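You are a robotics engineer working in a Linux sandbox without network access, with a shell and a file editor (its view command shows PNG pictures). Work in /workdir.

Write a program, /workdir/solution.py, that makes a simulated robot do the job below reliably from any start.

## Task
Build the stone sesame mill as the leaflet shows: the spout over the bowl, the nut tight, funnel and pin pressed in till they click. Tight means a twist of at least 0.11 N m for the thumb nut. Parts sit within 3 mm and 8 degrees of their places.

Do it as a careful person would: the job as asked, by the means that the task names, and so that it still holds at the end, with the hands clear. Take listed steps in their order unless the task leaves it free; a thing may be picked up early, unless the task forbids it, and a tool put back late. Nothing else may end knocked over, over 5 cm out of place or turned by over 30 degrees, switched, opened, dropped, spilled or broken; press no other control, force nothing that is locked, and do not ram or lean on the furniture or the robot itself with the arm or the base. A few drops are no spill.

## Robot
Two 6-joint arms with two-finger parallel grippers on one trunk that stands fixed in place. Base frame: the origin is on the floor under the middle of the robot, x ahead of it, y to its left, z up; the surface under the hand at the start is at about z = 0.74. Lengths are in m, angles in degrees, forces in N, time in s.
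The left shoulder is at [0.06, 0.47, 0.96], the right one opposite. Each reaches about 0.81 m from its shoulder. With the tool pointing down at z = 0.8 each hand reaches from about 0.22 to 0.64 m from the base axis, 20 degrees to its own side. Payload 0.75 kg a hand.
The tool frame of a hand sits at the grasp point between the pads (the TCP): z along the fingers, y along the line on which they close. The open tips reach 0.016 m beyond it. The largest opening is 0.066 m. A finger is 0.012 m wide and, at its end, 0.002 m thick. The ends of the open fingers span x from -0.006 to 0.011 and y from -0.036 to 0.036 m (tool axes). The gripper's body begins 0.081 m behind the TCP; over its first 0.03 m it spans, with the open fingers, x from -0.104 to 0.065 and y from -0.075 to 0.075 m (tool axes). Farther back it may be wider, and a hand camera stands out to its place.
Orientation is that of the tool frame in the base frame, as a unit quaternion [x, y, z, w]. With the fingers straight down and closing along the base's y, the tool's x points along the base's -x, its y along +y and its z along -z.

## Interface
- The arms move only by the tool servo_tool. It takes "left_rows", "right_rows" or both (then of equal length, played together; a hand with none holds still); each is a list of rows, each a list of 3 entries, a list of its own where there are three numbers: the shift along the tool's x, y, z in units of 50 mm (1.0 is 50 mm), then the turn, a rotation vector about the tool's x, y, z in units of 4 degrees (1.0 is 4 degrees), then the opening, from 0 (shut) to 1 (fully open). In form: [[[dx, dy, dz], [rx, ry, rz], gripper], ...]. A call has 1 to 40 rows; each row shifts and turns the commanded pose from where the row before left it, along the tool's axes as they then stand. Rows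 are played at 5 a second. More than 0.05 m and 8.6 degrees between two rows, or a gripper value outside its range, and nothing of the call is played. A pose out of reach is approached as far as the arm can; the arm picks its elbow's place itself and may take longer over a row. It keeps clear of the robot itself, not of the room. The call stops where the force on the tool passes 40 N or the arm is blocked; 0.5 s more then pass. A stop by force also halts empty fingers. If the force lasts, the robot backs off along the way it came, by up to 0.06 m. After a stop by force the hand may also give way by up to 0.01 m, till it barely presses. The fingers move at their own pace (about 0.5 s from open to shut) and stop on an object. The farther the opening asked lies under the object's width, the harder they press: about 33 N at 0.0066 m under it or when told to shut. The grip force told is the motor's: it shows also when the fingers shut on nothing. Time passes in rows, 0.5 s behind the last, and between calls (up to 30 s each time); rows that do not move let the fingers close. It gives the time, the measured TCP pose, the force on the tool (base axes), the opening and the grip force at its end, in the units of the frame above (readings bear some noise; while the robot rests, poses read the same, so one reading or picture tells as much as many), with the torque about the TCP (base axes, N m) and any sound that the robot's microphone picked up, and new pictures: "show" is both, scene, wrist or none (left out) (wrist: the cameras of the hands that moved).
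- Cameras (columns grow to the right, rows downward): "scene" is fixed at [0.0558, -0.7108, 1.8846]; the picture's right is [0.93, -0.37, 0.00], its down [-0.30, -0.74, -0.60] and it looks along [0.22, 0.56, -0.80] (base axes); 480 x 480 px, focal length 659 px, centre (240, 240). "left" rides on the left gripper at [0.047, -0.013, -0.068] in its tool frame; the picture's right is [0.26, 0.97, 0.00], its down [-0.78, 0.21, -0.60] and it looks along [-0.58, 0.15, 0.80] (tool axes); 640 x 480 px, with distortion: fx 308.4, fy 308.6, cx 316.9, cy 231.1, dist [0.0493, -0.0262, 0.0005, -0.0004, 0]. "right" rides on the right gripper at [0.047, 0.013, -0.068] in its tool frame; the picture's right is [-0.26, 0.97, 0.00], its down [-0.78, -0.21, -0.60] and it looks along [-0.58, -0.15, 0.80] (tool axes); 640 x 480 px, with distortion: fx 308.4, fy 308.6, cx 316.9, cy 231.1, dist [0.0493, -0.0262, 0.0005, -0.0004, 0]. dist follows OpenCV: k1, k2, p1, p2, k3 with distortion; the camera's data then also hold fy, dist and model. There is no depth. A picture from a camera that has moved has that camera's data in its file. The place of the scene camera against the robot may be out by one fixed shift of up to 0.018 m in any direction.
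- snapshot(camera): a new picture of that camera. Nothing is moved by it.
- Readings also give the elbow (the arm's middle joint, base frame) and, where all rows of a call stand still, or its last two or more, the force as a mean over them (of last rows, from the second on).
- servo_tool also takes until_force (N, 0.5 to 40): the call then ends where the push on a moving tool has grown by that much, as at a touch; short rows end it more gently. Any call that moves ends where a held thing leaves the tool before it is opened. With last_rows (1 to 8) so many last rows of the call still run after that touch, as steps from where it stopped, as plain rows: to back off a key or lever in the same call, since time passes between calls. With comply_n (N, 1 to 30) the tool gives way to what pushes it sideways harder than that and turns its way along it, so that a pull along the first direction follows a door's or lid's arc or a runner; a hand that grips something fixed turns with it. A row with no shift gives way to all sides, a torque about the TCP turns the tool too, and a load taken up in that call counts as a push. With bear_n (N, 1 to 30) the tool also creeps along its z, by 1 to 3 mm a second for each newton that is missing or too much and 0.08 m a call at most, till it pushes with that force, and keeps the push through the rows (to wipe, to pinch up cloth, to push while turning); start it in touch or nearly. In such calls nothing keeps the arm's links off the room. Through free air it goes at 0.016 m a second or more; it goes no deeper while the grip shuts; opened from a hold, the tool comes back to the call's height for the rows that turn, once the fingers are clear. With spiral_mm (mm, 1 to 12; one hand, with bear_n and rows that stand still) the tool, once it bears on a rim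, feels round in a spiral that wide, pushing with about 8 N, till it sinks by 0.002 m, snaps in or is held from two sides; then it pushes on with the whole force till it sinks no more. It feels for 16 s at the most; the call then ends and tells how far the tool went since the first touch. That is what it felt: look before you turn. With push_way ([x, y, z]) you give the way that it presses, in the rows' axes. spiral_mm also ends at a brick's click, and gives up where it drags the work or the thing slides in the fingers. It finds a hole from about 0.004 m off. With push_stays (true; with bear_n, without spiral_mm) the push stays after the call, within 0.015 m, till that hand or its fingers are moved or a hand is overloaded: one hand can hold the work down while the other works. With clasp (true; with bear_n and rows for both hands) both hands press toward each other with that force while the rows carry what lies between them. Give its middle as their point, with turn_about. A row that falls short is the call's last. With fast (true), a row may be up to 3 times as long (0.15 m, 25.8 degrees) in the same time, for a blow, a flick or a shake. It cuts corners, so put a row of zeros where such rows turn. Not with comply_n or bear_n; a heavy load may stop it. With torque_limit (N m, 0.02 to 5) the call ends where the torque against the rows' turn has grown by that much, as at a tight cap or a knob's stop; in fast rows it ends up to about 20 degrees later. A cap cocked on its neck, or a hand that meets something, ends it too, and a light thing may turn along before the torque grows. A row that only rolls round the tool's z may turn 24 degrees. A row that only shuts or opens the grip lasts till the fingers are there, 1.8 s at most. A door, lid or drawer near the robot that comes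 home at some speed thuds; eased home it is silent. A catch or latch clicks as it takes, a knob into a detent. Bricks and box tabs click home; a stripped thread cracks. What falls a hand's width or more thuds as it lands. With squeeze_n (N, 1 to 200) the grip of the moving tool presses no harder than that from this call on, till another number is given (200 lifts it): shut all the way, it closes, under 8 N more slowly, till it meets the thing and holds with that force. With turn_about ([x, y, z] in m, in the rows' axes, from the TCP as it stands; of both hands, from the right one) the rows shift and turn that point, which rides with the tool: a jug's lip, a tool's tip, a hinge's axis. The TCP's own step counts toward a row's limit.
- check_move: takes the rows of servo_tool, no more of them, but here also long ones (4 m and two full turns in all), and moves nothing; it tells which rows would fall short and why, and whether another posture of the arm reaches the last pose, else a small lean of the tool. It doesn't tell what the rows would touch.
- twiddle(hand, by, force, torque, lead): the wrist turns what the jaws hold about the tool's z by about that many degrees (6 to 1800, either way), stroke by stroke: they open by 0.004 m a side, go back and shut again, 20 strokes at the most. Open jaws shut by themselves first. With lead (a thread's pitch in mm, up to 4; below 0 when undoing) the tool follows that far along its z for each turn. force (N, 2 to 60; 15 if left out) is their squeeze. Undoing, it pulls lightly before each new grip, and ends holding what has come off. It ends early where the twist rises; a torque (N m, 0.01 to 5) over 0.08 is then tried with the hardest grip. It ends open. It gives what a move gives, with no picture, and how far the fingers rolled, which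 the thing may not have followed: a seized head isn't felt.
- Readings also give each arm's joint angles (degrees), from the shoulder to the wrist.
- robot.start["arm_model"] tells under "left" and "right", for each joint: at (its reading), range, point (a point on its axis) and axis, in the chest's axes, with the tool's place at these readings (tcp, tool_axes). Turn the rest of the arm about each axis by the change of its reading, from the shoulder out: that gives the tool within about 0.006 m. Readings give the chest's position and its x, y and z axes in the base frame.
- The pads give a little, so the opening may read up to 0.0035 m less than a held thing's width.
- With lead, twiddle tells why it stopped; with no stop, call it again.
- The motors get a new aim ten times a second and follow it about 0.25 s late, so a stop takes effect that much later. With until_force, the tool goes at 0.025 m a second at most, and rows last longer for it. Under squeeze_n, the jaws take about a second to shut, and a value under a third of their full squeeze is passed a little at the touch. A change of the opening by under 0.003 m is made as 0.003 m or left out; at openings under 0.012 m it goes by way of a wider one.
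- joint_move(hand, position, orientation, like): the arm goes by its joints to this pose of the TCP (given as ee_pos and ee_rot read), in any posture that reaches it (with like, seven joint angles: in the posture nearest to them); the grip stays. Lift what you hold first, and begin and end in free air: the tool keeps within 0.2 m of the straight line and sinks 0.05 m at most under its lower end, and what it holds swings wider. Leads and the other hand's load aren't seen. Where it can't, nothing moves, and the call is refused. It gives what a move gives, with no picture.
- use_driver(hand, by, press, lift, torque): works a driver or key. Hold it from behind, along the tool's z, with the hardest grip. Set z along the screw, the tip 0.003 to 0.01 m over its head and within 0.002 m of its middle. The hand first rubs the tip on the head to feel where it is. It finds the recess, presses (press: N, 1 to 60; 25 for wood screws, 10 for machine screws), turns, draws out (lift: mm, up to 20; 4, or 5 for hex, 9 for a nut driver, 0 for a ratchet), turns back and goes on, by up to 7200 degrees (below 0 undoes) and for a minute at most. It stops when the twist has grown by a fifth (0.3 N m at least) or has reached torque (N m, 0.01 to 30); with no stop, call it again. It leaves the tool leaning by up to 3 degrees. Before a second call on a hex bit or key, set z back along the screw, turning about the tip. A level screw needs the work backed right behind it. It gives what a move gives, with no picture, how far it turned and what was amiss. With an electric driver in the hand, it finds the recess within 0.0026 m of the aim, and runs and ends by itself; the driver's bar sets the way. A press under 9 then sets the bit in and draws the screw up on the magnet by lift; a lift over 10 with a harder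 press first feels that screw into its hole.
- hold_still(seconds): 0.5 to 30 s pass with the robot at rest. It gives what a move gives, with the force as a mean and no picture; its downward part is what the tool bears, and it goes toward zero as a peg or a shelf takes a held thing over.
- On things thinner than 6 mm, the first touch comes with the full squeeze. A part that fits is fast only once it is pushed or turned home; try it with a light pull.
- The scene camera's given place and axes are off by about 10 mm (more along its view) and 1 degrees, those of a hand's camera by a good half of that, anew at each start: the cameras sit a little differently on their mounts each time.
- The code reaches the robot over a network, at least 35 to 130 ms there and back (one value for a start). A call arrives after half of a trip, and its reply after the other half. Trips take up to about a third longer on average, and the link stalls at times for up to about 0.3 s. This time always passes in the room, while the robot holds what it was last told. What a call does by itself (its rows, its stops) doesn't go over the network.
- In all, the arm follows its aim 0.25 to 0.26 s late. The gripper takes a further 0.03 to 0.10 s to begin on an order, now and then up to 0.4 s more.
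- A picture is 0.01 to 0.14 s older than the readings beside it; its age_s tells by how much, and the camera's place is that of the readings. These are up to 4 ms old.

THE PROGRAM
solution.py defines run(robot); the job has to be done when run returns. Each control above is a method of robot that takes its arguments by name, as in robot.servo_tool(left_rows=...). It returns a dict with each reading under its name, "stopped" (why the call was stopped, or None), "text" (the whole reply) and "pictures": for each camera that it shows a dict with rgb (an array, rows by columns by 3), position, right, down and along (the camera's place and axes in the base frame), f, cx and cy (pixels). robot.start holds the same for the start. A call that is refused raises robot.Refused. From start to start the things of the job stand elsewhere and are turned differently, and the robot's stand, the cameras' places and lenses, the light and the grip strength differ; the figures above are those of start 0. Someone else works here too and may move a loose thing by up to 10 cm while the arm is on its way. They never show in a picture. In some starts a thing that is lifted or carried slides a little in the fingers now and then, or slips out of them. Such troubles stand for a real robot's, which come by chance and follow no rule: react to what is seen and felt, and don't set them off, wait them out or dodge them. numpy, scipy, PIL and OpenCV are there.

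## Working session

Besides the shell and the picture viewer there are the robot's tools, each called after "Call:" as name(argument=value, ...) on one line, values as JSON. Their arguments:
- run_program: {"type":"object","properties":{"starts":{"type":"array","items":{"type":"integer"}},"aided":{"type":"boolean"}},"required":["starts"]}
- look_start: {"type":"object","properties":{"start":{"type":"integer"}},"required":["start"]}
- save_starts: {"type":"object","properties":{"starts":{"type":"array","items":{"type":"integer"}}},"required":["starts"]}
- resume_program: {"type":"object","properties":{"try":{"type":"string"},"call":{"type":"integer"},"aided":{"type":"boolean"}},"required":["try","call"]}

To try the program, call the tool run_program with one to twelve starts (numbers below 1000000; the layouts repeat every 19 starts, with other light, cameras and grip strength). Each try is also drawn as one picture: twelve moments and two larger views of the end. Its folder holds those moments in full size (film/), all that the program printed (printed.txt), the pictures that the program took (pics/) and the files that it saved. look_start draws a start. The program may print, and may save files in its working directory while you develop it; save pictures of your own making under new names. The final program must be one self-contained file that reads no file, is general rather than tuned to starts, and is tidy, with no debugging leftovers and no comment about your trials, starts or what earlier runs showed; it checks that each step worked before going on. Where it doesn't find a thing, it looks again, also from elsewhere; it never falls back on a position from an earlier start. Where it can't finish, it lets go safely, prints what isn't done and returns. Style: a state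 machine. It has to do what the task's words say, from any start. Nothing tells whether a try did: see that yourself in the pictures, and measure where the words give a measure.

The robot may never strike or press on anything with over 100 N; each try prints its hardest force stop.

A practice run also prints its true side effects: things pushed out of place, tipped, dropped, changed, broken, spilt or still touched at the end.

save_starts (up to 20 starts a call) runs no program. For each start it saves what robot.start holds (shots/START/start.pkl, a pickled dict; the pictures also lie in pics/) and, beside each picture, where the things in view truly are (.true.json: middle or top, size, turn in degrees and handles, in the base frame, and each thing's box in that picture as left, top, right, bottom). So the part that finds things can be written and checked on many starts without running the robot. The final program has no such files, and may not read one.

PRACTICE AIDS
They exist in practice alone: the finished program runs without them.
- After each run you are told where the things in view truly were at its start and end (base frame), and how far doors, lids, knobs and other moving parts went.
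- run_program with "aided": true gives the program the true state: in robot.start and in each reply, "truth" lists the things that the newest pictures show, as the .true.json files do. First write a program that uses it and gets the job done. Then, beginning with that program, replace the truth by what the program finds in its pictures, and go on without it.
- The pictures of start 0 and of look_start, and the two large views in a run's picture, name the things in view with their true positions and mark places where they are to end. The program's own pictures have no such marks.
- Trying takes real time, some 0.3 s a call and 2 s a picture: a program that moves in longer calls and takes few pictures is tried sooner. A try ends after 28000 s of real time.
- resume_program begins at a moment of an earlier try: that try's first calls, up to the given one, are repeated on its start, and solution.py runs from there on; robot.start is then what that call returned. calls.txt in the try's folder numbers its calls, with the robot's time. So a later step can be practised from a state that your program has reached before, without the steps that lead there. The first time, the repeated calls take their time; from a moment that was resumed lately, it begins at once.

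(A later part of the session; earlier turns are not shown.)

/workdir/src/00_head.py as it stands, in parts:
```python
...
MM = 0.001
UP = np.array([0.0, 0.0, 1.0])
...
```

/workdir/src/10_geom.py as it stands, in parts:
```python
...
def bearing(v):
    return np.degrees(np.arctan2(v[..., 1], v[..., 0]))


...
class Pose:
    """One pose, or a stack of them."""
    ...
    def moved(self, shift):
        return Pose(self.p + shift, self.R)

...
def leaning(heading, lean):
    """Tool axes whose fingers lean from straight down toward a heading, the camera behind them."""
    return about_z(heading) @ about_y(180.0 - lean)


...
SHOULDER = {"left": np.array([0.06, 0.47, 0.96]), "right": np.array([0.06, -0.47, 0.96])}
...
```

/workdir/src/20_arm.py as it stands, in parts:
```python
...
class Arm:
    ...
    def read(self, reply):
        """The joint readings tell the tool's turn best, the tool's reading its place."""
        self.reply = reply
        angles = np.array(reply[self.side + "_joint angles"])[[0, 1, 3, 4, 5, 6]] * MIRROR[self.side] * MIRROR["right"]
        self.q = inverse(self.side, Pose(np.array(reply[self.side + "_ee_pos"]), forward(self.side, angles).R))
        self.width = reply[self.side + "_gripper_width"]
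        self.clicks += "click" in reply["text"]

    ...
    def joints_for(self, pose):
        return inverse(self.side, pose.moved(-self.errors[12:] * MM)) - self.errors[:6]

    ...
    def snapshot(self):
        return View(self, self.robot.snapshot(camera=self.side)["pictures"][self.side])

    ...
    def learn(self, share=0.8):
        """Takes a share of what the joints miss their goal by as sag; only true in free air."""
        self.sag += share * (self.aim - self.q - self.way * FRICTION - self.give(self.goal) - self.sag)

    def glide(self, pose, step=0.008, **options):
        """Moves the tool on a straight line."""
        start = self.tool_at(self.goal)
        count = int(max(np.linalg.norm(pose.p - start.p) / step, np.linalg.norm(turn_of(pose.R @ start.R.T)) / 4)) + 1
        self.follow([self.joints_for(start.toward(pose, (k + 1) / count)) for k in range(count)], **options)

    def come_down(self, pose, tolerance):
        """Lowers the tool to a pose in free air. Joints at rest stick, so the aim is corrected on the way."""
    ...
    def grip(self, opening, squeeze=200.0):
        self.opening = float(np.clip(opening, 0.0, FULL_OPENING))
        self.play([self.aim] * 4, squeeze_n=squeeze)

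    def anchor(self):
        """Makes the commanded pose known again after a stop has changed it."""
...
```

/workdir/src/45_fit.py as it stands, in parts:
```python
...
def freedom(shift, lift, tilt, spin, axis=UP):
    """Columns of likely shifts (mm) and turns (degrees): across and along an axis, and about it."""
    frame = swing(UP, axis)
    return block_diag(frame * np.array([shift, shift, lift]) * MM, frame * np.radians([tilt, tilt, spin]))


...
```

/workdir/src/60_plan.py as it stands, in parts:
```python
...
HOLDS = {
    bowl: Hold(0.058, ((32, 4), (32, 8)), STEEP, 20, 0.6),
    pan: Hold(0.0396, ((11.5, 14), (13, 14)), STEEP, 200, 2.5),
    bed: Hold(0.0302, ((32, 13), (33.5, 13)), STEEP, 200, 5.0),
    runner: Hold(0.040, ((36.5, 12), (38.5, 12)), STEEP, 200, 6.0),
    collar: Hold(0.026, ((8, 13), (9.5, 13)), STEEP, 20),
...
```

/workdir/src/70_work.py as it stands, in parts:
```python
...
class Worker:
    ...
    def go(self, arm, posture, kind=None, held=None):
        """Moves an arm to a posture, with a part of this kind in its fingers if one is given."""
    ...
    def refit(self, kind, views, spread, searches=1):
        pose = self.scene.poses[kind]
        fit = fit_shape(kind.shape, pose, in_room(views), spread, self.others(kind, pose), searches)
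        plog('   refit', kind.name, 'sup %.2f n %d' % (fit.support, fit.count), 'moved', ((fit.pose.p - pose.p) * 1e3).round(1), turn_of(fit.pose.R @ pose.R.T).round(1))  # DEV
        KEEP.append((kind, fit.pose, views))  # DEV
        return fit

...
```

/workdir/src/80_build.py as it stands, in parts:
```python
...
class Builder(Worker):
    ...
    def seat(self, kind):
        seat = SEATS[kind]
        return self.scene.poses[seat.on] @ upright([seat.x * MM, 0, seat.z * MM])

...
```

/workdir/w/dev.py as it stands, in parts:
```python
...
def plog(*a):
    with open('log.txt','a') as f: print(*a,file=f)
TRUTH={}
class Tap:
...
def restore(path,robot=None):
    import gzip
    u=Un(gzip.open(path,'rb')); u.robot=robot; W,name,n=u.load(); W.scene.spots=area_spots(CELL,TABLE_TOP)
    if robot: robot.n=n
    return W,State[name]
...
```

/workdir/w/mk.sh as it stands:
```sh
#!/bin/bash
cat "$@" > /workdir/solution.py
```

```bash
cd /workdir; grep -n "TIGHTEN" runs/020_start3/log.txt; awk '/TIGHTEN/{f=1} f' runs/020_start3/log.txt | grep -v refit | cut -c1-200 | head -130
```

```text
239:TIGHTEN thumb nut n 296 t 567
TIGHTEN thumb nut n 296 t 567
      down 14 lag [ 0.7 -0.   4. ] dq [ 0.12 -0.45  0.03 -0.17 -0.17  0.06] F [0.6, -0.9, 4.7] M [0.17, 0.25, 0.09] w 41.4 n 299
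      down 0 lag [1.7 0.8 1.9] dq [ 0.1  -0.05 -0.22  0.26  0.16 -0.04] F [0.7, -2.3, 4.1] M [0.18, 0.3, 0.07] w 41.4 n 300
      down 14 lag [0.5 0.5 0.4] dq [ 0.13  0.01 -0.12 -0.19  0.13  0.1 ] F [0.6, -1.1, 5.1] M [0.15, 0.28, 0.13] w 41.4 n 302
      down 0 lag [ 0.4  0.8 -0.2] dq [ 0.13 -0.   -0.01 -0.15  0.09  0.  ] F [0.2, -0.2, 4.4] M [0.23, 0.27, 0.13] w 41.4 n 303
   stroke left 13
   stroke 0 h 6.39 [0.42, 0.043, 0.915] -11.0
      turned lag [-2.6 -0.3 -4.3] dq [-0.52 -0.18  0.97  0.87 -0.81 -0.29] F [-12.4, 9.6, 0.6] M [-0.14, -0.33, 0.12] w 28.8 n 306
   stroke 1 h 6.28 [0.42, 0.043, 0.914] -131.0
      turned lag [-3.5 -2.5 -1.8] dq [-0.66  0.19 -0.16  0.67  0.13 -0.21] F [-14.6, 11.8, -0.4] M [-0.16, -0.32, 0.14] w 28.8 n 311
   stroke 2 h 6.05 [0.42, 0.043, 0.914] 108.0
      turned lag [-3.6 -2.7 -1.3] dq [-0.62  0.1  -0.03  0.48  0.   -0.23] F [-13.5, 10.7, 0.0] M [-0.11, -0.34, 0.11] w 28.8 n 316
   stroke 3 h 5.66 [0.42, 0.043, 0.913] -11.0
      turned lag [-3.4 -2.8 -0.5] dq [-0.67  0.31 -0.61  0.69  0.55 -0.7 ] F [-7.7, 5.6, 2.5] M [0.02, -0.11, 0.07] w 28.8 n 321
   stroke 4 h 5.25 [0.42, 0.043, 0.913] -131.0
      turned lag [-3.5 -2.2 -1.5] dq [-0.6   0.21 -0.22  0.59  0.28 -0.24] F [-14.2, 10.9, 0.0] M [-0.1, -0.29, 0.11] w 28.8 n 326
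   stroke 5 h 4.86 [0.42, 0.043, 0.913] 109.0
      turned lag [-3.6 -2.5 -0.9] dq [-0.58  0.49 -0.85  0.49  0.93 -0.24] F [-14.6, 11.6, 0.0] M [-0.13, -0.34, 0.1] w 28.8 n 331
   stroke 6 h 4.46 [0.42, 0.043, 0.912] -12.0
      turned lag [-3.5 -2.8 -1.1] dq [-0.64  0.39 -0.63  0.6   0.59 -0.33] F [-9.8, 7.7, 0.9] M [-0.02, -0.16, 0.05] w 28.8 n 336
   stroke 7 h 4.01 [0.42, 0.043, 0.912] -132.0
      turned lag [-3.7 -3.  -1.2] dq [-0.69  0.28 -0.41  0.62  0.36 -0.64] F [-13.1, 10.0, -0.4] M [-0.13, -0.4, 0.13] w 28.8 n 341
   stroke 8 h 3.64 [0.42, 0.043, 0.911] 109.0
      turned lag [-3.5 -3.  -1.2] dq [-0.59  0.47 -0.73  0.41  0.71 -0.35] F [-14.0, 11.8, -1.4] M [-0.23, -0.24, 0.1] w 28.8 n 346
   stroke 9 h 3.18 [0.42, 0.043, 0.911] -11.0
      turned lag [-3.8 -3.2 -0.4] dq [-0.65  0.16 -0.3   0.42  0.27 -0.53] F [-13.3, 9.6, 1.0] M [-0.13, -0.31, 0.1] w 28.8 n 351
   stroke 10 h 2.81 [0.42, 0.043, 0.911] -131.0
      turned lag [-3.6 -2.9 -1. ] dq [-0.67  0.44 -0.76  0.63  0.74 -0.88] F [-11.8, 9.6, 0.8] M [-0.1, -0.26, 0.13] w 28.8 n 356
   stroke 11 h 2.50 [0.42, 0.043, 0.91] 109.0
      turned lag [-3.8 -3.3 -1. ] dq [-0.72  0.42 -0.7   0.62  0.62 -0.92] F [-13.9, 12.6, 0.5] M [-0.11, -0.32, 0.11] w 28.8 n 361
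   stroke 12 h 2.13 [0.42, 0.043, 0.91] -11.0
      turned lag [-3.2 -2.3 -3.5] dq [-0.59  0.74 -0.81  0.63  0.82 -0.52] F [-13.5, 11.5, 0.0] M [-0.16, -0.36, 0.1] w 28.8 n 366
   stroke 13 h 1.63 [0.42, 0.043, 0.909] -131.0
      turned lag [-3.6 -2.8 -2.4] dq [-0.74  0.3  -0.26  0.84  0.18 -0.9 ] F [-14.2, 12.0, 0.4] M [-0.07, -0.23, 0.11] w 28.8 n 371
   stroke 14 h 1.23 [0.42, 0.043, 0.909] 109.0
      turned lag [-3.4 -2.9 -1.3] dq [-0.69  0.4  -0.64  0.74  0.58 -0.98] F [-13.5, 11.3, -0.9] M [-0.13, -0.3, 0.12] w 28.8 n 376
   stroke 15 h 0.83 [0.42, 0.043, 0.908] -11.0
      turned lag [-3.5 -2.6 -2.4] dq [-0.61  0.51 -0.61  0.55  0.62 -0.52] F [-14.9, 11.3, -0.4] M [-0.17, -0.38, 0.1] w 28.8 n 381
   stroke 16 h 0.46 [0.42, 0.043, 0.908] -131.0
      turned lag [-3.7 -3.1 -0.5] dq [-0.67  0.32 -0.62  0.56  0.59 -0.91] F [-14.2, 11.8, 0.1] M [-0.06, -0.2, 0.16] w 28.8 n 386
   stroke 17 h -0.04 [0.42, 0.043, 0.908] 109.0
      turned lag [-3.3 -2.5 -1.3] dq [-0.65  0.43 -0.7   0.75  0.7  -1.49] F [-14.4, 11.6, -0.1] M [-0.19, -0.24, 0.24] w 29.5 n 391
   stroke 18 h -0.50 [0.42, 0.043, 0.907] 0.0
      turned lag [-3.  -1.7 -3.3] dq [-0.62  0.46 -0.41  0.87  0.46 -1.41] F [-15.2, 12.4, 1.1] M [-0.09, -0.29, 0.19] w 29.2 n 396
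   stroke 19 h -0.70 [0.42, 0.043, 0.907] -1.0
      turned lag [-2.2 -0.3 -3. ] dq [-0.42  0.49 -0.49  0.79  0.7  -1.56] F [-14.0, 10.5, -0.5] M [-0.1, -0.29, 0.22] w 29.2 n 401
   stroke 20 h -0.85 [0.42, 0.043, 0.907] -1.0
      turned lag [-2.7 -1.6 -2.9] dq [-0.61  0.75 -1.04  0.97  1.1  -1.72] F [-14.7, 12.5, 0.7] M [-0.12, -0.32, 0.27] w 29.2 n 406
   stroke 21 h -0.92 [0.42, 0.043, 0.907] -2.0
      turned lag [-2.7 -1.6 -3.1] dq [-0.54  0.91 -1.25  0.78  1.34 -1.66] F [-13.0, 10.4, -0.5] M [-0.22, -0.29, 0.25] w 28.4 n 411
   stroke 22 h -0.95 [0.42, 0.043, 0.907] -9.0
      turned lag [-2.6 -1.2 -2.4] dq [-0.51  0.48 -0.6   0.77  0.72 -1.7 ] F [-13.5, 11.9, 1.1] M [-0.12, -0.34, 0.22] w 28.4 n 416
   stroke 23 h -1.01 [0.42, 0.043, 0.907] -11.0
      turned lag [-2.7 -1.6 -1.6] dq [-0.64  0.54 -0.9   1.08  0.96 -2.04] F [-14.7, 11.9, 0.0] M [-0.13, -0.34, 0.3] w 28.4 n 421
   stroke 24 h -1.03 [0.42, 0.043, 0.907] -11.0
      turned lag [-2.7 -1.7 -2.2] dq [-0.61  0.66 -1.    0.97  1.05 -2.01] F [-2.3, 1.1, 4.3] M [0.27, 0.03, 0.11] w 28.4 n 426
   stroke 25 h -1.10 [0.42, 0.043, 0.907] -11.0
      turned lag [-2.4 -0.8 -2.2] dq [-0.49  0.63 -0.92  0.88  1.1  -1.93] F [-4.3, 2.7, 2.6] M [0.14, -0.03, 0.15] w 28.4 n 431
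   stroke 26 h -1.04 [0.42, 0.043, 0.907] -11.0
      turned lag [-2.4 -0.9 -2.4] dq [-0.51  0.31 -0.29  0.87  0.39 -2.12] F [-14.7, 11.1, 0.0] M [-0.16, -0.35, 0.3] w 28.4 n 436
   stroke 27 h -1.00 [0.42, 0.043, 0.907] -11.0
      turned lag [-2.5 -0.9 -2.2] dq [-0.51  0.46 -0.6   0.87  0.75 -2.21] F [-14.5, 10.4, 0.4] M [-0.07, -0.36, 0.32] w 28.4 n 441
   stroke 28 h -1.06 [0.42, 0.043, 0.907] -11.0
      turned lag [-2.2 -0.3 -1.9] dq [-0.44  0.54 -0.83  0.89  1.08 -2.48] F [-11.9, 9.2, 0.0] M [-0.03, -0.33, 0.32] w 28.4 n 446
   stroke 29 h -0.93 [0.42, 0.043, 0.907] -11.0
      turned lag [-2.9 -1.8 -1.9] dq [-0.63  0.72 -1.16  0.98  1.24 -2.36] F [-14.3, 11.3, 0.0] M [-0.11, -0.31, 0.38] w 28.1 n 451
   stroke 30 h -1.04 [0.42, 0.043, 0.907] -11.0
      turned lag [-2.2 -1.1 -1.7] dq [-0.49  0.7  -1.16  0.88  1.27 -2.22] F [-14.3, 12.4, -0.8] M [-0.2, -0.34, 0.33] w 28.4 n 456
   stroke 31 h -1.05 [0.42, 0.043, 0.907] -11.0
      turned lag [-3.  -2.4 -1.5] dq [-0.69  0.64 -1.1   0.98  1.06 -2.72] F [-14.2, 11.3, -0.6] M [-0.12, -0.37, 0.36] w 28.4 n 461
   stroke 32 h -1.08 [0.42, 0.043, 0.907] -11.0
      turned lag [-2.8 -1.5 -1.3] dq [-0.61  0.49 -0.86  0.97  0.98 -2.51] F [-13.9, 10.9, -0.8] M [-0.13, -0.4, 0.35] w 28.1 n 466
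   stroke 33 h -1.05 [0.42, 0.043, 0.907] -11.0
      turned lag [-2.8 -2.  -2. ] dq [-0.67  0.72 -1.16  1.07  1.16 -2.47] F [-14.4, 11.1, 1.3] M [-0.13, -0.36, 0.3] w 28.1 n 471
   stroke 34 h -1.07 [0.42, 0.043, 0.907] -11.0
      turned lag [-2.5 -1.6 -2. ] dq [-0.64  0.49 -0.75  1.08  0.75 -2.77] F [-14.6, 11.7, 0.3] M [-0.18, -0.37, 0.31] w 28.1 n 476
   stroke 35 h -1.04 [0.42, 0.043, 0.907] -11.0
      turned lag [-2.5 -1.3 -2. ] dq [-0.6   0.63 -1.01  1.08  1.08 -2.64] F [-13.9, 11.0, -0.3] M [-0.15, -0.34, 0.33] w 28.4 n 481
   stroke 36 h -1.01 [0.42, 0.043, 0.907] -11.0
      turned lag [-2.3 -0.7 -2.6] dq [-0.5   0.65 -0.9   0.97  1.06 -2.3 ] F [-14.1, 11.3, -0.2] M [-0.18, -0.35, 0.37] w 28.1 n 486
   stroke 37 h -1.11 [0.42, 0.043, 0.907] -11.0
      turned lag [-2.6 -1.5 -2. ] dq [-0.56  0.64 -0.97  0.87  1.06 -2.25] F [-13.4, 11.5, -0.2] M [-0.1, -0.39, 0.35] w 28.1 n 491
   stroke 38 h -1.06 [0.42, 0.043, 0.907] -11.0
      turned lag [-1.7  0.5 -2.5] dq [-0.38  0.42 -0.52  0.97  0.81 -2.39] F [-14.0, 12.1, 0.4] M [-0.12, -0.32, 0.34] w 28.1 n 496
   stroke 39 h -1.05 [0.42, 0.043, 0.907] -11.0
      turned lag [-2.1 -0.5 -1.9] dq [-0.49  0.44 -0.66  0.98  0.83 -2.14] F [-12.9, 11.2, 0.5] M [-0.17, -0.41, 0.36] w 28.4 n 501
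   stroke 40 h -1.04 [0.42, 0.043, 0.907] -11.0
      turned lag [-2.4 -0.6 -2.4] dq [-0.43  0.75 -1.09  0.78  1.33 -2.16] F [-14.2, 12.7, -0.4] M [-0.14, -0.42, 0.33] w 28.1 n 506
   stroke 41 h -1.01 [0.42, 0.043, 0.907] -11.0
      turned lag [-2.5 -1.3 -2.6] dq [-0.53  0.87 -1.31  0.88  1.43 -2.25] F [-11.4, 8.2, -0.3] M [-0.07, -0.29, 0.37] w 28.4 n 511
   stroke 42 h -0.95 [0.42, 0.043, 0.907] -11.0
      turned lag [-2.5 -1.3 -2.7] dq [-0.57  0.79 -1.15  0.99  1.25 -2.3 ] F [-11.9, 9.8, -0.3] M [-0.05, -0.33, 0.33] w 28.4 n 516
   stroke 43 h -0.97 [0.42, 0.043, 0.907] -11.0
      turned lag [-2.6 -1.3 -2.3] dq [-0.51  0.76 -1.12  0.78  1.26 -2.14] F [-14.0, 10.0, 0.4] M [-0.11, -0.39, 0.34] w 28.1 n 521
   stroke 44 h -1.04 [0.42, 0.043, 0.907] -11.0
      turned lag [-2.4 -1.3 -2.4] dq [-0.57  0.62 -0.89  0.99  0.95 -2.2 ] F [-14.6, 11.3, 0.0] M [-0.05, -0.36, 0.37] w 28.1 n 526
   stroke 45 h -1.05 [0.42, 0.043, 0.907] -11.0
      turned lag [-2.5 -1.4 -2.4] dq [-0.55  0.7  -1.03  0.89  1.12 -2.4 ] F [-14.7, 12.7, -0.2] M [-0.15, -0.36, 0.35] w 28.1 n 531
   stroke 46 h -1.01 [0.42, 0.043, 0.907] -11.0
      turned lag [-2.6 -1.3 -2.7] dq [-0.48  0.83 -1.17  0.69  1.32 -2.1 ] F [-14.6, 11.7, -0.2] M [-0.1, -0.39, 0.29] w 28.1 n 536
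   stroke 47 h -0.91 [0.42, 0.043, 0.907] -11.0
      turned lag [-2.2 -1.  -3.1] dq [-0.47  1.08 -1.6   0.89  1.72 -1.85] F [-15.6, 12.9, -0.2] M [-0.19, -0.4, 0.29] w 28.1 n 541
   stroke 48 h -0.91 [0.42, 0.043, 0.907] -11.0
      turned lag [-2.5 -1.1 -2.3] dq [-0.52  0.58 -0.82  0.88  0.93 -2.24] F [-12.5, 9.2, -0.6] M [-0.11, -0.35, 0.34] w 28.1 n 546
   stroke 49 h -0.90 [0.42, 0.043, 0.907] -11.0
      turned lag [-2.2 -1.1 -2.7] dq [-0.48  0.54 -0.64  0.77  0.72 -2.19] F [-13.9, 12.0, -0.3] M [-0.1, -0.32, 0.33] w 28.1 n 551
   stroke 50 h -0.90 [0.42, 0.043, 0.907] -11.0
      turned lag [-2.4 -0.7 -2.6] dq [-0.49  0.45 -0.52  0.87  0.68 -2.19] F [-14.8, 11.9, 0.4] M [-0.14, -0.3, 0.33] w 28.1 n 556
   stroke 51 h -0.88 [0.42, 0.043, 0.907] -11.0
      turned lag [-2.5 -1.  -2.9] dq [-0.51  0.59 -0.71  0.87  0.83 -2.1 ] F [-11.3, 9.0, 0.1] M [-0.09, -0.32, 0.33] w 28.1 n 561
   stroke 52 h -0.94 [0.42, 0.043, 0.907] -11.0
      turned lag [-2.5 -1.  -2. ] dq [-0.48  0.47 -0.65  0.76  0.8  -2.06] F [-13.9, 10.7, 0.6] M [-0.12, -0.4, 0.35] w 28.1 n 566
   stroke 53 h -0.92 [0.42, 0.043, 0.907] -11.0
      turned lag [-2.2 -0.9 -2.4] dq [-0.45  0.6  -0.82  0.77  0.94 -2.07] F [-11.3, 9.9, -0.3] M [-0.05, -0.3, 0.34] w 28.4 n 571
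   stroke 54 h -1.00 [0.42, 0.043, 0.907] -11.0
      turned lag [-2.2 -0.9 -2. ] dq [-0.39  0.39 -0.46  0.57  0.58 -2.1 ] F [-13.9, 11.1, -0.5] M [-0.16, -0.33, 0.35] w 28.1 n 576
   stroke 55 h -1.05 [0.42, 0.043, 0.907] -11.0
      turned lag [-2.2 -1.2 -2.3] dq [-0.45  0.61 -0.83  0.68  0.92 -2.07] F [-14.1, 11.4, -0.8] M [-0.05, -0.37, 0.33] w 28.1 n 581
   stroke 56 h -1.07 [0.42, 0.043, 0.907] -11.0
      turned lag [-2.6 -1.  -2.7] dq [-0.51  0.82 -1.18  0.89  1.36 -2.18] F [-14.6, 11.2, 0.1] M [-0.16, -0.32, 0.34] w 28.1 n 586
   stroke 57 h -1.08 [0.42, 0.043, 0.907] -11.0
      turned lag [-2.7 -2.  -2.6] dq [-0.61  0.63 -0.86  0.88  0.83 -2.03] F [-13.5, 10.6, -1.3] M [-0.14, -0.33, 0.29] w 28.1 n 591
   stroke 58 h -1.00 [0.42, 0.043, 0.907] -11.0
      turned lag [-2.6 -1.8 -2.5] dq [-0.54  0.95 -1.43  0.78  1.48 -2.15] F [-9.0, 6.9, 1.1] M [-0.03, -0.23, 0.31] w 28.1 n 596
   stroke 59 h -0.90 [0.42, 0.043, 0.907] -11.0
      turned lag [-2.6 -1.8 -2.5] dq [-0.61  0.88 -1.35  0.98  1.37 -2.34] F [-15.2, 11.1, 0.8] M [-0.15, -0.34, 0.33] w 28.1 n 601
TROUBLE the nut doesn't come tight
RECOVER thumb nut n 603 t 1862
```

```bash
cd /workdir; ls runs/020_start1 runs/020_start1/ck; grep -n "   call" runs/020_start{1,3}/log.txt | cut -c1-250 | head; awk '/TIGHTEN/{f=1} f' runs/020_start1/log.txt | grep -v refit | cut -c1-200 | sed -n '1,8p;30,80p'; cat runs/020_start1/printed.txt | head -30
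```

```text
runs/020_start1:
calls.txt
ck
film
film.png
log.txt
pics
printed.txt
solution.py
survey.pkl
v.pkl

runs/020_start1/ck:
113_ENTER_catch.pkl
138_CHOOSE_catch.pkl
142_PLAN_furrowed.pkl
159_ENTER_furrowed.pkl
175_CHOOSE_furrowed.pkl
179_PLAN_runner.pkl
196_ENTER_runner.pkl
216_CHOOSE_runner.pkl
221_PLAN_brass.pkl
240_ENTER_brass.pkl
252_CHOOSE_brass.pkl
256_PLAN_thumb.pkl
273_ENTER_thumb.pkl
298_TIGHTEN_thumb.pkl
53_CHOOSE_.pkl
58_PLAN_bowl.pkl
602_RECOVER_thumb.pkl
75_ENTER_bowl.pkl
89_CHOOSE_bowl.pkl
94_PLAN_catch.pkl
TIGHTEN thumb nut n 298 t 579
      down 14 lag [-0.1 -0.5  2.2] dq [-0.04 -0.36  0.31  0.05 -0.12 -0.3 ] F [2.7, 0.8, 4.9] M [-0.24, 0.13, 0.1] w 40.6 n 301
      down 0 lag [-0.   0.2  0.1] dq [ 0.08 -0.09  0.1  -0.2  -0.16  0.08] F [1.9, 1.7, 4.4] M [-0.24, 0.12, 0.15] w 40.6 n 302
   stroke right 12
   stroke 0 h 7.47 [0.516, -0.059, 0.915] 149.0
      turned lag [-0.7 -2.  -5.1] dq [-0.45  0.11  0.21  1.46  0.03 -0.23] F [-10.9, -16.5, -0.5] M [0.32, -0.04, 0.17] w 28.6 n 305
   stroke 1 h 7.37 [0.516, -0.059, 0.914] 33.0
      turned lag [ 1.1 -2.7 -1.9] dq [-0.54 -0.3   0.56  1.07 -0.41  0.14] F [-8.5, -14.6, 0.5] M [0.26, -0.04, 0.2] w 29.3 n 310
      turned lag [ 2.  -2.8 -1.5] dq [-0.65 -0.22  0.31  1.24 -0.39  0.22] F [-10.9, -16.6, 0.5] M [0.3, -0.08, 0.2] w 29.4 n 365
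   stroke 13 h 3.01 [0.516, -0.059, 0.91] 110.0
      turned lag [ 1.9 -2.7 -3.6] dq [-0.58  0.28 -0.23  1.11  0.1   0.53] F [-9.0, -12.1, 0.0] M [0.28, 0.01, 0.21] w 28.7 n 370
   stroke 14 h 2.56 [0.516, -0.059, 0.909] 2.0
      turned lag [ 1.9 -2.7 -1.7] dq [-0.57  0.2  -0.43  1.14  0.32  0.39] F [-12.4, -17.5, -0.1] M [0.28, -0.04, 0.13] w 28.7 n 375
   stroke 15 h 2.16 [0.516, -0.059, 0.909] -118.0
      turned lag [ 2.2 -2.8 -1.3] dq [-0.57  0.08 -0.21  0.96  0.11  0.64] F [-9.6, -15.6, 0.2] M [0.3, -0.04, 0.14] w 28.9 n 380
   stroke 16 h 1.86 [0.516, -0.059, 0.908] 123.0
      turned lag [ 1.5 -2.7 -3. ] dq [-0.53  0.23 -0.24  1.05  0.21  0.29] F [-11.9, -17.7, 0.1] M [0.26, -0.07, 0.17] w 28.7 n 385
   stroke 17 h 1.37 [0.516, -0.059, 0.908] 3.0
      turned lag [ 1.5 -2.4 -3. ] dq [-0.51  0.32 -0.4   1.04  0.3   0.42] F [-11.3, -17.3, 0.0] M [0.28, 0.01, 0.21] w 28.9 n 390
   stroke 18 h 0.90 [0.516, -0.059, 0.908] -118.0
      turned lag [ 1.2 -2.6 -1.7] dq [-0.52 -0.24  0.44  1.01 -0.35  0.42] F [-10.7, -16.9, -0.8] M [0.23, -0.04, 0.23] w 29.3 n 395
   stroke 19 h 0.61 [0.516, -0.059, 0.907] 145.0
      turned lag [ 1.  -2.5 -4. ] dq [-0.47  0.32 -0.21  0.99  0.25  0.15] F [-12.4, -18.4, -1.3] M [0.28, -0.04, 0.21] w 29.3 n 400
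   stroke 20 h 0.27 [0.516, -0.059, 0.907] 144.0
      turned lag [ 0.2 -2.2 -4. ] dq [-0.48  0.14  0.01  1.33  0.1  -0.23] F [-11.5, -18.6, -1.0] M [0.27, -0.02, 0.23] w 29.3 n 405
   stroke 21 h 0.05 [0.516, -0.059, 0.907] 143.0
      turned lag [ 0.6 -2.5 -3.9] dq [-0.5   0.16 -0.    1.21  0.1   0.22] F [-12.8, -17.8, -0.3] M [0.23, -0.08, 0.17] w 29.3 n 410
   stroke 22 h 0.07 [0.516, -0.059, 0.907] 143.0
      turned lag [ 0.3 -2.2 -3.8] dq [-0.5   0.31 -0.37  1.41  0.42 -0.09] F [-12.7, -18.4, 0.3] M [0.26, -0.01, 0.18] w 29.3 n 415
   stroke 23 h 0.08 [0.516, -0.059, 0.907] 143.0
      turned lag [-0.1 -2.4 -4.6] dq [-0.48  0.25 -0.1   1.41  0.29 -0.1 ] F [-12.0, -17.7, 0.6] M [0.21, -0.12, 0.2] w 29.4 n 420
   stroke 24 h -0.00 [0.516, -0.059, 0.907] 143.0
      turned lag [-0.4 -2.2 -3.2] dq [-0.41  0.05  0.07  1.24  0.22 -0.37] F [-11.7, -17.9, 0.1] M [0.25, -0.01, 0.27] w 29.3 n 425
   stroke 25 h -0.07 [0.516, -0.059, 0.907] 133.0
      turned lag [-0.3 -2.1 -4.3] dq [-0.41  0.37 -0.38  1.33  0.55 -0.23] F [-13.2, -18.7, -0.7] M [0.27, -0.03, 0.27] w 29.4 n 430
   stroke 26 h -0.14 [0.516, -0.059, 0.907] 133.0
      turned lag [-0.4 -2.2 -4.5] dq [-0.37  0.01  0.45  1.02 -0.14 -0.04] F [-10.6, -17.5, -0.9] M [0.17, -0.09, 0.26] w 29.4 n 435
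   stroke 27 h -0.16 [0.516, -0.059, 0.907] 133.0
      turned lag [-0.2 -1.9 -4.6] dq [-0.45  0.59 -0.8   1.53  0.84 -0.76] F [-12.9, -18.6, -0.9] M [0.25, -0.01, 0.25] w 29.4 n 440
   stroke 28 h -0.12 [0.516, -0.059, 0.907] 133.0
      turned lag [-0.1 -2.2 -4. ] dq [-0.52 -0.01  0.25  1.52 -0.09 -0.71] F [-11.1, -17.4, -1.0] M [0.26, -0.04, 0.25] w 29.3 n 445
   stroke 29 h -0.05 [0.516, -0.059, 0.907] 133.0
      turned lag [-0.8 -2.1 -4.4] dq [-0.28  0.19  0.11  0.9   0.29  0.15] F [-9.0, -13.7, -0.4] M [0.16, 0.04, 0.17] w 29.4 n 450
   stroke 30 h -0.04 [0.516, -0.059, 0.907] 133.0
      turned lag [ 0.6 -2.2 -3.8] dq [-0.47  0.41 -0.5   1.23  0.51 -0.56] F [-12.0, -18.4, -0.3] M [0.26, -0.02, 0.27] w 29.4 n 455
   stroke 31 h 0.04 [0.516, -0.059, 0.907] 133.0
      turned lag [ 0.  -2.1 -4.1] dq [-0.38  0.18  0.06  1.01  0.13 -0.08] F [-12.1, -18.7, -0.2] M [0.19, -0.07, 0.26] w 29.4 n 460
   stroke 32 h 0.07 [0.516, -0.059, 0.907] 133.0
      turned lag [ 0.1 -2.1 -3.9] dq [-0.34  0.37 -0.33  0.92  0.49 -0.23] F [-11.6, -17.7, -0.4] M [0.18, -0.06, 0.23] w 29.4 n 465
   stroke 33 h 0.06 [0.516, -0.059, 0.907] 133.0
      turned lag [-0.4 -2.1 -3.7] dq [-0.29  0.39 -0.41  0.91  0.69 -0.26] F [-12.2, -18.1, 0.3] M [0.29, -0.03, 0.24] w 29.4 n 470
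   stroke 34 h 0.04 [0.516, -0.059, 0.907] 133.0
      turned lag [-0.1 -2.3 -4.1] dq [-0.33  0.15  0.15  0.81  0.15  0.12] F [-11.2, -18.5, -0.3] M [0.27, -0.02, 0.22] w 29.5 n 475
   stroke 35 h 0.05 [0.516, -0.059, 0.907] 133.0
      turned lag [ 0.9 -2.1 -4. ] dq [-0.43  0.74 -1.07  1.13  0.96 -0.26] F [-12.8, -19.5, -1.2] M [0.24, 0.0, 0.25] w 29.4 n 480
   stroke 36 h -0.01 [0.516, -0.059, 0.907] 133.0
      turned lag [ 0.3 -2.3 -3.6] dq [-0.41  0.34 -0.38  1.09  0.51 -0.23] F [-13.5, -19.4, 0.4] M [0.2, -0.09, 0.27] w 29.4 n 485
   stroke 37 h 0.01 [0.516, -0.059, 0.907] 133.0
      turned lag [-0.2 -2.2 -4.9] dq [-0.42  0.25 -0.01  1.22  0.21 -0.41] F [-12.8, -16.9, -1.2] M [0.28, -0.04, 0.25] w 29.4 n 490
```

```bash
cd /workdir; grep -v "^      \|refit" runs/020_start1/log.txt | cut -c1-230 | head -120
```

```text
SURVEY  n 0 t 0
   find fittings board [([0.51, -0.361, 0.742], 0.535, 0.42, 0.304), ([0.437, -0.361, 0.742], 0.275, 0.17, 0.087)] None
   find millstone board [([0.485, 0.219, 0.739], 0.404, 0.48, 0.303), ([0.434, 0.215, 0.739], 0.263, 0.28, 0.142)] None
   find catch pan [([0.417, 0.194, 0.754], 0.539, 0.43, 0.315)] [0.413, 0.204, 0.756]
   find runner stone [([0.567, 0.163, 0.767], 0.436, 0.44, 0.292), ([0.615, 0.365, 0.76], 0.249, 0.19, 0.097)] [0.566, 0.158, 0.769]
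   find furrowed stone [([0.614, 0.365, 0.763], 0.31, 0.36, 0.2)] [0.615, 0.358, 0.765]
   find bowl [([0.588, -0.266, 0.765], 0.772, 0.69, 0.61)] [0.583, -0.271, 0.765]
   find funnel [([0.504, -0.272, 0.761], 0.165, 0.52, 0.212)] [0.499, -0.276, 0.76]
   find wooden grip [([0.495, -0.424, 0.772], 0.397, 0.75, 0.472)] [0.489, -0.429, 0.771]
   find brass collar [([0.529, -0.586, 0.747], 0.56, 0.43, 0.325)] [0.521, -0.591, 0.746]
   find thumb nut [([0.407, -0.539, 0.749], 0.644, 0.6, 0.485)] [0.399, -0.543, 0.748]
   find handle pin [([0.553, 0.357, 0.758], 0.149, 0.16, 0.062), ([0.737, 0.513, 0.751], 0.138, 0.21, 0.079), ([0.74, -0.03, 0.76], 0.129, 0.25, 0.091)] [0.535, -0.377, 0.776]
CHOOSE  n 53 t 140
LOCATE bowl n 53 t 140
   inspect bowl right sup 0.59 moved [0.2 0.3 0.2] tilt 0 yaw 135.0 hover -1.0 [ 0.5881 -0.2654  0.7654] [0.583, -0.271, 0.765] 120.0
PLAN bowl n 58 t 163
   move 6.0 right True lean 10 [-2.1 -0.8 36.5]
AIM bowl n 58 t 164
PICK bowl n 62 t 172
   in hand sup 0.60/0.60 [ 8.   0.1 36.3] moved [-0.4  0.  -1.3] [ 0.1  0.1 -0. ] wide [-0.4  0.  -1.3] [ 0.2  0.1 -0. ] w 55.0
CARRY bowl n 72 t 190
   in hand sup 0.64/0.65 [ 8.   0.1 36.3] moved [-0.4  0.1 -1.2] [-0.   0.2  0. ] wide [-0.4  0.1 -1.2] [ 0.   0.2 -0. ] w 55.0
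ENTER bowl n 75 t 202
LOWER bowl n 81 t 212
RELEASE bowl n 81 t 212
VERIFY bowl n 84 t 216
   TRUTH base [0.512, -0.094, 0.826] -96.0 0 | sesame bowl [111.  -1.  39.] yaw -10 tilt 0
CHOOSE bowl n 89 t 225
LOCATE catch pan n 89 t 225
   inspect catch pan left sup 0.37 moved [-0.   0.1  0.4] tilt 1 yaw 106.6 hover -0.6 [0.4171 0.1946 0.7543] [0.413, 0.204, 0.756] 107.0
PLAN catch pan n 94 t 237
   move 3.7 left True lean 40 [-3.4 -5.8 25.7]
AIM catch pan n 94 t 237
PICK catch pan n 98 t 244
   in hand sup 0.47/0.46 [11.7 -0.1 23.6] moved [-1.8  0.5  1.1] [-0.1 -0.1 -0.1] wide [-1.9  0.5  1.2] [-0.1 -0.2 -0. ] w 39.1
CARRY catch pan n 109 t 261
   in hand sup 0.61/0.62 [11.7 -0.1 23.6] moved [-1.7  0.2  1. ] [0.5 0.1 0.2] wide [-2.   0.5  1.7] [-0.1 -0.  -0.1] w 39.1
ENTER catch pan n 113 t 273
LOWER catch pan n 125 t 291
RELEASE catch pan n 130 t 300
VERIFY catch pan n 133 t 306
   TRUTH base [0.512, -0.094, 0.826] -96.0 0 | catch pan [14. -0. 74.] yaw 1 tilt 0
CHOOSE catch pan n 138 t 313
LOCATE furrowed stone n 138 t 313
   inspect furrowed stone left sup 0.31 moved [-0.4 -0.1  0.1] tilt 8 yaw 8.1 hover -1.8 [0.6137 0.3646 0.7627] [0.616, 0.358, 0.765] -82.0
PLAN furrowed stone n 142 t 321
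   move 5.1 left True lean 50 [-7.  -4.  44.2]
AIM furrowed stone n 142 t 321
PICK furrowed stone n 146 t 329
   in hand sup 0.56/0.57 [29.4 -0.2 35.3] moved [ 0.3  0.4 -0.3] [-0.3  0.4  0.4] wide [ 0.4  0.4 -0.3] [-0.2  0.4  0.4] w 31.3
CARRY furrowed stone n 156 t 341
   in hand sup 0.58/0.57 [29.4 -0.2 35.3] moved [ 0.4  0.3 -0.3] [0.3 0.3 0.7] wide [ 0.4  0.3 -0.3] [0.3 0.3 0.7] w 31.3
ENTER furrowed stone n 159 t 350
LOWER furrowed stone n 162 t 354
RELEASE furrowed stone n 167 t 369
VERIFY furrowed stone n 170 t 375
   TRUTH base [0.512, -0.094, 0.826] -96.0 0 | furrowed millstone [-0. -1. 98.] yaw -91 tilt 0
CHOOSE furrowed stone n 175 t 381
LOCATE runner stone n 175 t 381
   inspect runner stone left sup 0.44 moved [-0.3  0.3  0.5] tilt 0 yaw -85.7 hover 0.2 [0.5663 0.1631 0.7673] [0.566, 0.158, 0.769] -86.0
PLAN runner stone n 179 t 388
   move 5.2 left True lean 60 [-8.4 -3.  47.1]
AIM runner stone n 179 t 389
PICK runner stone n 183 t 395
   in hand sup 0.52/0.53 [36.8 -0.  32.3] moved [-0.1  0.1  0.2] [-0.3  0.  -0.1] wide [-0.1  0.1  0.2] [-0.3 -0.  -0.1] w 39.0
CARRY runner stone n 193 t 409
   in hand sup 0.48/0.51 [36.8 -0.  32.3] moved [ 0.3 -0.1 -0.4] [ 0.   0.8 -0.5] wide [ 0.3 -0.1 -0.4] [-0.5  1.1 -0.9] w 39.0
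ENTER runner stone n 196 t 414
LOWER runner stone n 202 t 424
RELEASE runner stone n 208 t 445
VERIFY runner stone n 211 t 449
   TRUTH base [0.512, -0.094, 0.826] -96.0 0 | runner stone [ -0.   0. 125.] yaw 4 tilt 0
CHOOSE runner stone n 216 t 455
LOCATE brass collar n 216 t 455
   inspect brass collar right sup 0.66 moved [0.6 0.3 0.2] tilt 1 yaw 0.0 hover 1.2 [ 0.5295 -0.5859  0.7475] [0.521, -0.591, 0.746] -111.0
PLAN brass collar n 221 t 463
   move 5.8 right True lean 28 [-0.  -3.5 22.4]
AIM brass collar n 221 t 464
PICK brass collar n 225 t 470
   in hand sup 0.73/0.73 [ 8.2  0.  20.3] moved [-1.  -0.1 -0.4] [ 0.8 -0.7 -0.3] wide [-1.  -0.1 -0.5] [ 0.6 -0.7 -0.2] w 25.0
CARRY brass collar n 236 t 485
   in hand sup 0.76/0.76 [ 8.2  0.  20.3] moved [-1.  -0.1 -0.4] [ 0.4 -0.7 -0.2] wide [-1.  -0.1 -0.4] [ 0.4 -0.8 -0.1] w 24.7
ENTER brass collar n 240 t 493
LOWER brass collar n 243 t 497
RELEASE brass collar n 244 t 499
VERIFY brass collar n 247 t 503
   TRUTH base [0.512, -0.094, 0.826] -96.0 0 | brass collar [ -0.  -1. 152.] yaw 115 tilt 0
CHOOSE brass collar n 252 t 508
LOCATE thumb nut n 252 t 508
   inspect thumb nut right sup 0.49 moved [ 1.  -0.2 -0.5] tilt 1 yaw 59.9 hover 1.2 [ 0.4077 -0.5396  0.7488] [0.399, -0.543, 0.748] 174.0
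PLAN thumb nut n 256 t 515
   move 5.8 right True lean 28 [-3.4 -0.6 24.9]
AIM thumb nut n 256 t 516
PICK thumb nut n 260 t 523
   in hand sup 0.91/0.91 [ 8.6  0.  21.6] moved [-0.9 -0.4  0.5] [ 0.1 -1.5 -0. ] wide [-1.  -0.5  0.7] [ 0.1 -1.7 -0. ] w 28.9
CARRY thumb nut n 270 t 536
   in hand sup 0.93/0.93 [ 8.6  0.  21.6] moved [-0.8 -0.4  0.6] [ 0.1 -1.4 -0. ] wide [-0.9 -0.5  0.7] [ 0.1 -1.6 -0. ] w 28.9
ENTER thumb nut n 273 t 544
   in hand sup 0.94/0.94 [ 8.6  0.  21.6] moved [-1.1 -0.4  0.4] [-0.  -2.7  0. ] wide [-1.2 -0.4  0.6] [-0. -3.  0.] w 28.7
   in hand sup 0.93/0.93 [ 8.6  0.  21.6] moved [-1.1 -0.5 -0.1] [ 0.3 -2.  -0.1] wide [-1.2 -0.5 -0. ] [ 0.4 -2.1 -0.1] w 28.6
RELEASE thumb nut n 295 t 576
TIGHTEN thumb nut n 298 t 579
   stroke right 12
   stroke 0 h 7.47 [0.516, -0.059, 0.915] 149.0
   stroke 1 h 7.37 [0.516, -0.059, 0.914] 33.0
   stroke 2 h 7.09 [0.516, -0.059, 0.914] -77.0
   stroke 3 h 6.71 [0.516, -0.059, 0.914] -177.0
   stroke 4 h 6.41 [0.516, -0.059, 0.913] 75.0
   stroke 5 h 6.24 [0.516, -0.059, 0.913] -27.0
   stroke 6 h 5.78 [0.516, -0.059, 0.912] -148.0
   stroke 7 h 5.40 [0.516, -0.059, 0.912] 94.0
   stroke 8 h 4.92 [0.516, -0.059, 0.912] -26.0
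   stroke 9 h 4.56 [0.516, -0.059, 0.911] -148.0
   stroke 10 h 4.24 [0.516, -0.059, 0.911] 92.0
   stroke 11 h 3.78 [0.516, -0.059, 0.91] -28.0
   stroke 12 h 3.29 [0.516, -0.059, 0.91] -146.0
   stroke 13 h 3.01 [0.516, -0.059, 0.91] 110.0
   stroke 14 h 2.56 [0.516, -0.059, 0.909] 2.0
   stroke 15 h 2.16 [0.516, -0.059, 0.909] -118.0
   stroke 16 h 1.86 [0.516, -0.059, 0.908] 123.0
```

```bash
cd /workdir; sed -n '1,5p;292,300p;384,392p' runs/020_start3/calls.txt | cut -c1-160; ls runs/020_start3/ck; cp -r src w/src_bak3
cat > w/e8.py <<'EOF'
def run(robot):
    robot=Tap(robot); W,state=restore('/workdir/runs/020_start3/ck/296_TIGHTEN_thumb.pkl',robot)
    arm=W.arms[0]; arm.read(robot.start); arm.aim=arm.goal=arm.q; arm.opening=HOLDS[nut].opening; arm.anchor()
    arm.glide(arm.pose.moved(0.05*UP)); arm.learn()
    W.scene.poses[nut]=W.seat(nut)
    pose=W.refit(nut,[arm.snapshot()],freedom(1,1.5,.1,.1)).pose
    plog(TRUTH.get('thumb nut'))
    tool=Pose(pose.p+UP*0.021,leaning(bearing(pose.p-SHOULDER['left']),0))
    plog(arm.joints_for(tool))
    W.go(arm,arm.joints_for(tool.moved(0.03*UP))); arm.come_down(tool,1.2*MM)
    for tq in (0.03,0.05,0.07,0.09,0.11,0.13,0.16,0.2,0.25,0.3,0.4,0.5,0.7):
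        r=robot.twiddle(hand='left',by=360 if tq<.04 else 90,torque=tq,lead=1.25)
        robot.snapshot(camera='left')
        plog(tq,TRUTH.get('thumb nut',{}).get('yaw'),TRUTH.get('thumb nut',{}).get('centre'),r['left_moment'])
EOF
w/mk.sh src/*.py w/dev.py w/e8.py
```

```text
1 0.8 s joint_move
2 4.4 s servo_tool
3 5.3 s joint_move
4 7.3 s servo_tool
5 7.4 s snapshot
292 551.7 s servo_tool
293 553.5 s servo_tool
294 554.5 s servo_tool
295 556.2 s servo_tool
296 557.6 s servo_tool
297 562.5 s servo_tool
298 562.7 s snapshot
299 564.9 s servo_tool
300 566.5 s servo_tool
384 855.1 s snapshot
385 857.5 s servo_tool
386 865.0 s servo_tool
387 866.6 s servo_tool
388 872.4 s servo_tool
389 872.5 s snapshot
390 874.9 s servo_tool
391 881.6 s servo_tool
392 883.2 s servo_tool
113_ENTER_catch.pkl
129_CHOOSE_catch.pkl
133_PLAN_furrowed.pkl
150_ENTER_furrowed.pkl
169_CHOOSE_furrowed.pkl
173_PLAN_runner.pkl
190_ENTER_runner.pkl
211_CHOOSE_runner.pkl
216_PLAN_brass.pkl
233_ENTER_brass.pkl
248_CHOOSE_brass.pkl
252_PLAN_thumb.pkl
257_PLAN_thumb.pkl
274_ENTER_thumb.pkl
296_TIGHTEN_thumb.pkl
53_CHOOSE_.pkl
57_PLAN_bowl.pkl
603_RECOVER_thumb.pkl
62_PLAN_bowl.pkl
80_ENTER_bowl.pkl
91_CHOOSE_bowl.pkl
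96_PLAN_catch.pkl
```

Call:
resume_program(try="020_start3", call=383, aided=true)

```text
start 3: the program ran to its end; ended at 958 s after 35 calls; force stops 0; side effects: none; picture: runs/021_start3/film.png
truly, at the start (base frame, m): mill base middle [0.42, 0.008, 0.826], turned -89.0 degrees; sesame bowl middle [0.26, 0.041, 0.757], turned -34.0 degrees; catch pan middle [0.325, 0.344, 0.756], turned -91.0 degrees; furrowed millstone middle [0.533, 0.381, 0.764], turned -166.0 degrees; runner stone middle [0.491, 0.231, 0.769], turned 93.0 degrees; brass collar middle [0.484, -0.178, 0.754], turned 14.0 degrees; wooden grip middle [0.454, -0.367, 0.771], turned 6.0 degrees; thumb nut middle [0.272, -0.042, 0.748], turned 12.0 degrees; copper funnel middle [0.27, -0.095, 0.752], turned 47.0 degrees; handle pin middle [0.379, -0.287, 0.756], turned -44.0 degrees; mill fittings board middle [0.405, -0.265, 0.751], turned -90.0 degrees; millstone board middle [0.376, 0.332, 0.744], turned -91.0 degrees; sesame mill leaflet middle [0.693, 0.034, 0.873], turned -96.0 degrees
truly, at the end (base frame, m): mill base middle [0.42, 0.008, 0.826], turned -89.0 degrees; sesame bowl middle [0.422, -0.067, 0.779], turned 62.0 degrees; catch pan middle [0.42, 0.029, 0.814], turned -90.0 degrees; furrowed millstone middle [0.42, 0.043, 0.838], turned 91.0 degrees; runner stone middle [0.42, 0.043, 0.865], turned 93.0 degrees; brass collar middle [0.42, 0.043, 0.892], turned -27.0 degrees; wooden grip middle [0.454, -0.367, 0.771], turned 6.0 degrees; thumb nut middle [0.42, 0.043, 0.908], turned 83.0 degrees; copper funnel middle [0.27, -0.096, 0.752], turned 47.0 degrees; handle pin middle [0.376, -0.29, 0.756], turned -120.0 degrees; sesame mill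 leaflet middle [0.693, 0.034, 0.873], turned -96.0 degrees; millstone board middle [0.376, 0.332, 0.744], turned -91.0 degrees; mill fittings board middle [0.405, -0.265, 0.751], turned -90.0 degrees
```

```bash
cd /workdir; cut -c1-330 runs/021_start3/log.txt
```

```text
   refit thumb nut sup 0.75 n 59 moved [ 2.5 -0.  -0.6] [ 0. -0.  0.]
{'name': 'thumb nut', 'centre': [0.42, 0.043, 0.908], 'size': [0.03, 0.03, 0.016], 'yaw': -131.0, 'tilt': 0, 'foot_top_z': [0.9, 0.916]}
[-50.7201  57.2377  34.3247   1.3822  86.7924   2.1703]
      down 14 lag [ 0.7  0.3 -2.7] dq [ 0.14  0.49 -0.39 -0.18  0.24  0.35] F [16.9, -20.8, 2.3] M [0.32, 0.12, 0.0] w 40.7 n 301
      down 0 lag [ 0.2  0.5 -2.8] dq [ 0.12  0.34 -0.08 -0.18  0.09  0.32] F [16.4, -20.1, 1.4] M [0.32, 0.13, -0.01] w 40.7 n 302
      down 14 lag [1.  0.5 1.8] dq [ 0.14  0.04 -0.42 -0.08  0.32 -0.05] F [14.9, -16.7, 2.4] M [0.36, 0.12, 0.01] w 40.7 n 304
      down 0 lag [0.9 0.3 0.3] dq [ 0.12 -0.07  0.08 -0.08 -0.16 -0.07] F [15.1, -16.5, 2.8] M [0.33, 0.09, -0.02] w 40.7 n 305
   call 306 twiddle ['fingers rolled: 27.0', 'strokes: 2', 'stopped: the twist at the wrist rose to the torque asked for']
0.03 -158.0 [0.42, 0.043, 0.908] [0.27, 0.06, -0.01]
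   call 308 twiddle ['fingers rolled: 90.0', 'strokes: 2']
0.05 113.0 [0.42, 0.043, 0.908] [0.1, -0.06, 0.03]
   call 310 twiddle ['stopped: the force on the tool changed by as much as was asked; the commanded pose is now the measured one', 'fingers rolled: 31.0', 'strokes: 2']
0.07 83.0 [0.42, 0.043, 0.908] [-0.32, -0.1, -0.02]
   call 312 twiddle ['fingers rolled: 0.0', 'strokes: 0', 'stopped: the jaws are shut, and hold nothing']
0.09 83.0 [0.42, 0.043, 0.908] [0.09, 0.23, -0.03]
   call 314 twiddle ['fingers rolled: 0.0', 'strokes: 0', 'stopped: the jaws are shut, and hold nothing']
0.11 83.0 [0.42, 0.043, 0.908] [0.07, 0.17, 0.0]
   call 316 twiddle ['fingers rolled: 0.0', 'strokes: 0', 'stopped: the jaws are shut, and hold nothing']
0.13 83.0 [0.42, 0.043, 0.908] [0.08, 0.16, -0.03]
   call 318 twiddle ['fingers rolled: 0.0', 'strokes: 0', 'stopped: the jaws are shut, and hold nothing']
0.16 83.0 [0.42, 0.043, 0.908] [0.05, 0.14, 0.03]
   call 320 twiddle ['fingers rolled: 0.0', 'strokes: 0', 'stopped: the jaws are shut, and hold nothing']
0.2 83.0 [0.42, 0.043, 0.908] [0.02, 0.12, -0.05]
   call 322 twiddle ['fingers rolled: 0.0', 'strokes: 0', 'stopped: the jaws are shut, and hold nothing']
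0.25 83.0 [0.42, 0.043, 0.908] [0.04, 0.13, 0.01]
   call 324 twiddle ['fingers rolled: 0.0', 'strokes: 0', 'stopped: the jaws are shut, and hold nothing']
0.3 83.0 [0.42, 0.043, 0.908] [-0.02, 0.13, -0.01]
   call 326 twiddle ['fingers rolled: 0.0', 'strokes: 0', 'stopped: the jaws are shut, and hold nothing']
0.4 83.0 [0.42, 0.043, 0.908] [0.01, 0.09, -0.03]
   call 328 twiddle ['fingers rolled: 0.0', 'strokes: 0', 'stopped: the jaws are shut, and hold nothing']
0.5 83.0 [0.42, 0.043, 0.908] [0.01, 0.1, -0.08]
   call 330 twiddle ['fingers rolled: 0.0', 'strokes: 0', 'stopped: the jaws are shut, and hold nothing']
0.7 83.0 [0.42, 0.043, 0.908] [0.02, 0.12, -0.04]
```

```bash
cd /workdir; cat > w/e8.py <<'EOF'
def run(robot):
    robot=Tap(robot); W,state=restore('/workdir/runs/020_start3/ck/296_TIGHTEN_thumb.pkl',robot)
    arm=W.arms[0]; arm.read(robot.start); arm.aim=arm.goal=arm.q; arm.opening=HOLDS[nut].opening; arm.anchor()
    arm.glide(arm.pose.moved(0.05*UP)); arm.learn()
    W.scene.poses[nut]=W.seat(nut)
    pose=W.refit(nut,[arm.snapshot()],freedom(1,1.5,.1,.1)).pose
    tool=Pose(pose.p+UP*0.021,leaning(bearing(pose.p-SHOULDER['left']),0))
    W.go(arm,arm.joints_for(tool.moved(0.03*UP)))
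    for by,tq in [(100,.06),(100,.06),(100,.06),(100,.07),(60,.08),(60,.09),(60,.11),(60,.13),(60,.16),(60,.2),(60,.25),(60,.3),(60,.4),(60,.6),(-40,.05),(-40,.08),(-40,.11),(-40,.15),(-40,.2),(-40,.3),(-40,.5)]:
        arm.come_down(tool,1.5*MM)
        r=robot.twiddle(hand='left',by=by,torque=tq,lead=1.25*np.sign(by))
        arm.read(r); arm.aim=arm.goal=arm.q; arm.grip(HOLDS[nut].opening); arm.glide(arm.pose.moved(0.035*UP)); arm.anchor(); W.go(arm,arm.joints_for(tool.moved(0.03*UP)))
        robot.snapshot(camera='left')
        plog('==',by,tq,TRUTH.get('thumb nut',{}).get('yaw'),TRUTH.get('thumb nut',{}).get('centre'),r['left_moment'])
EOF
w/mk.sh src/*.py w/dev.py w/e8.py
```

```text
(no output)
```

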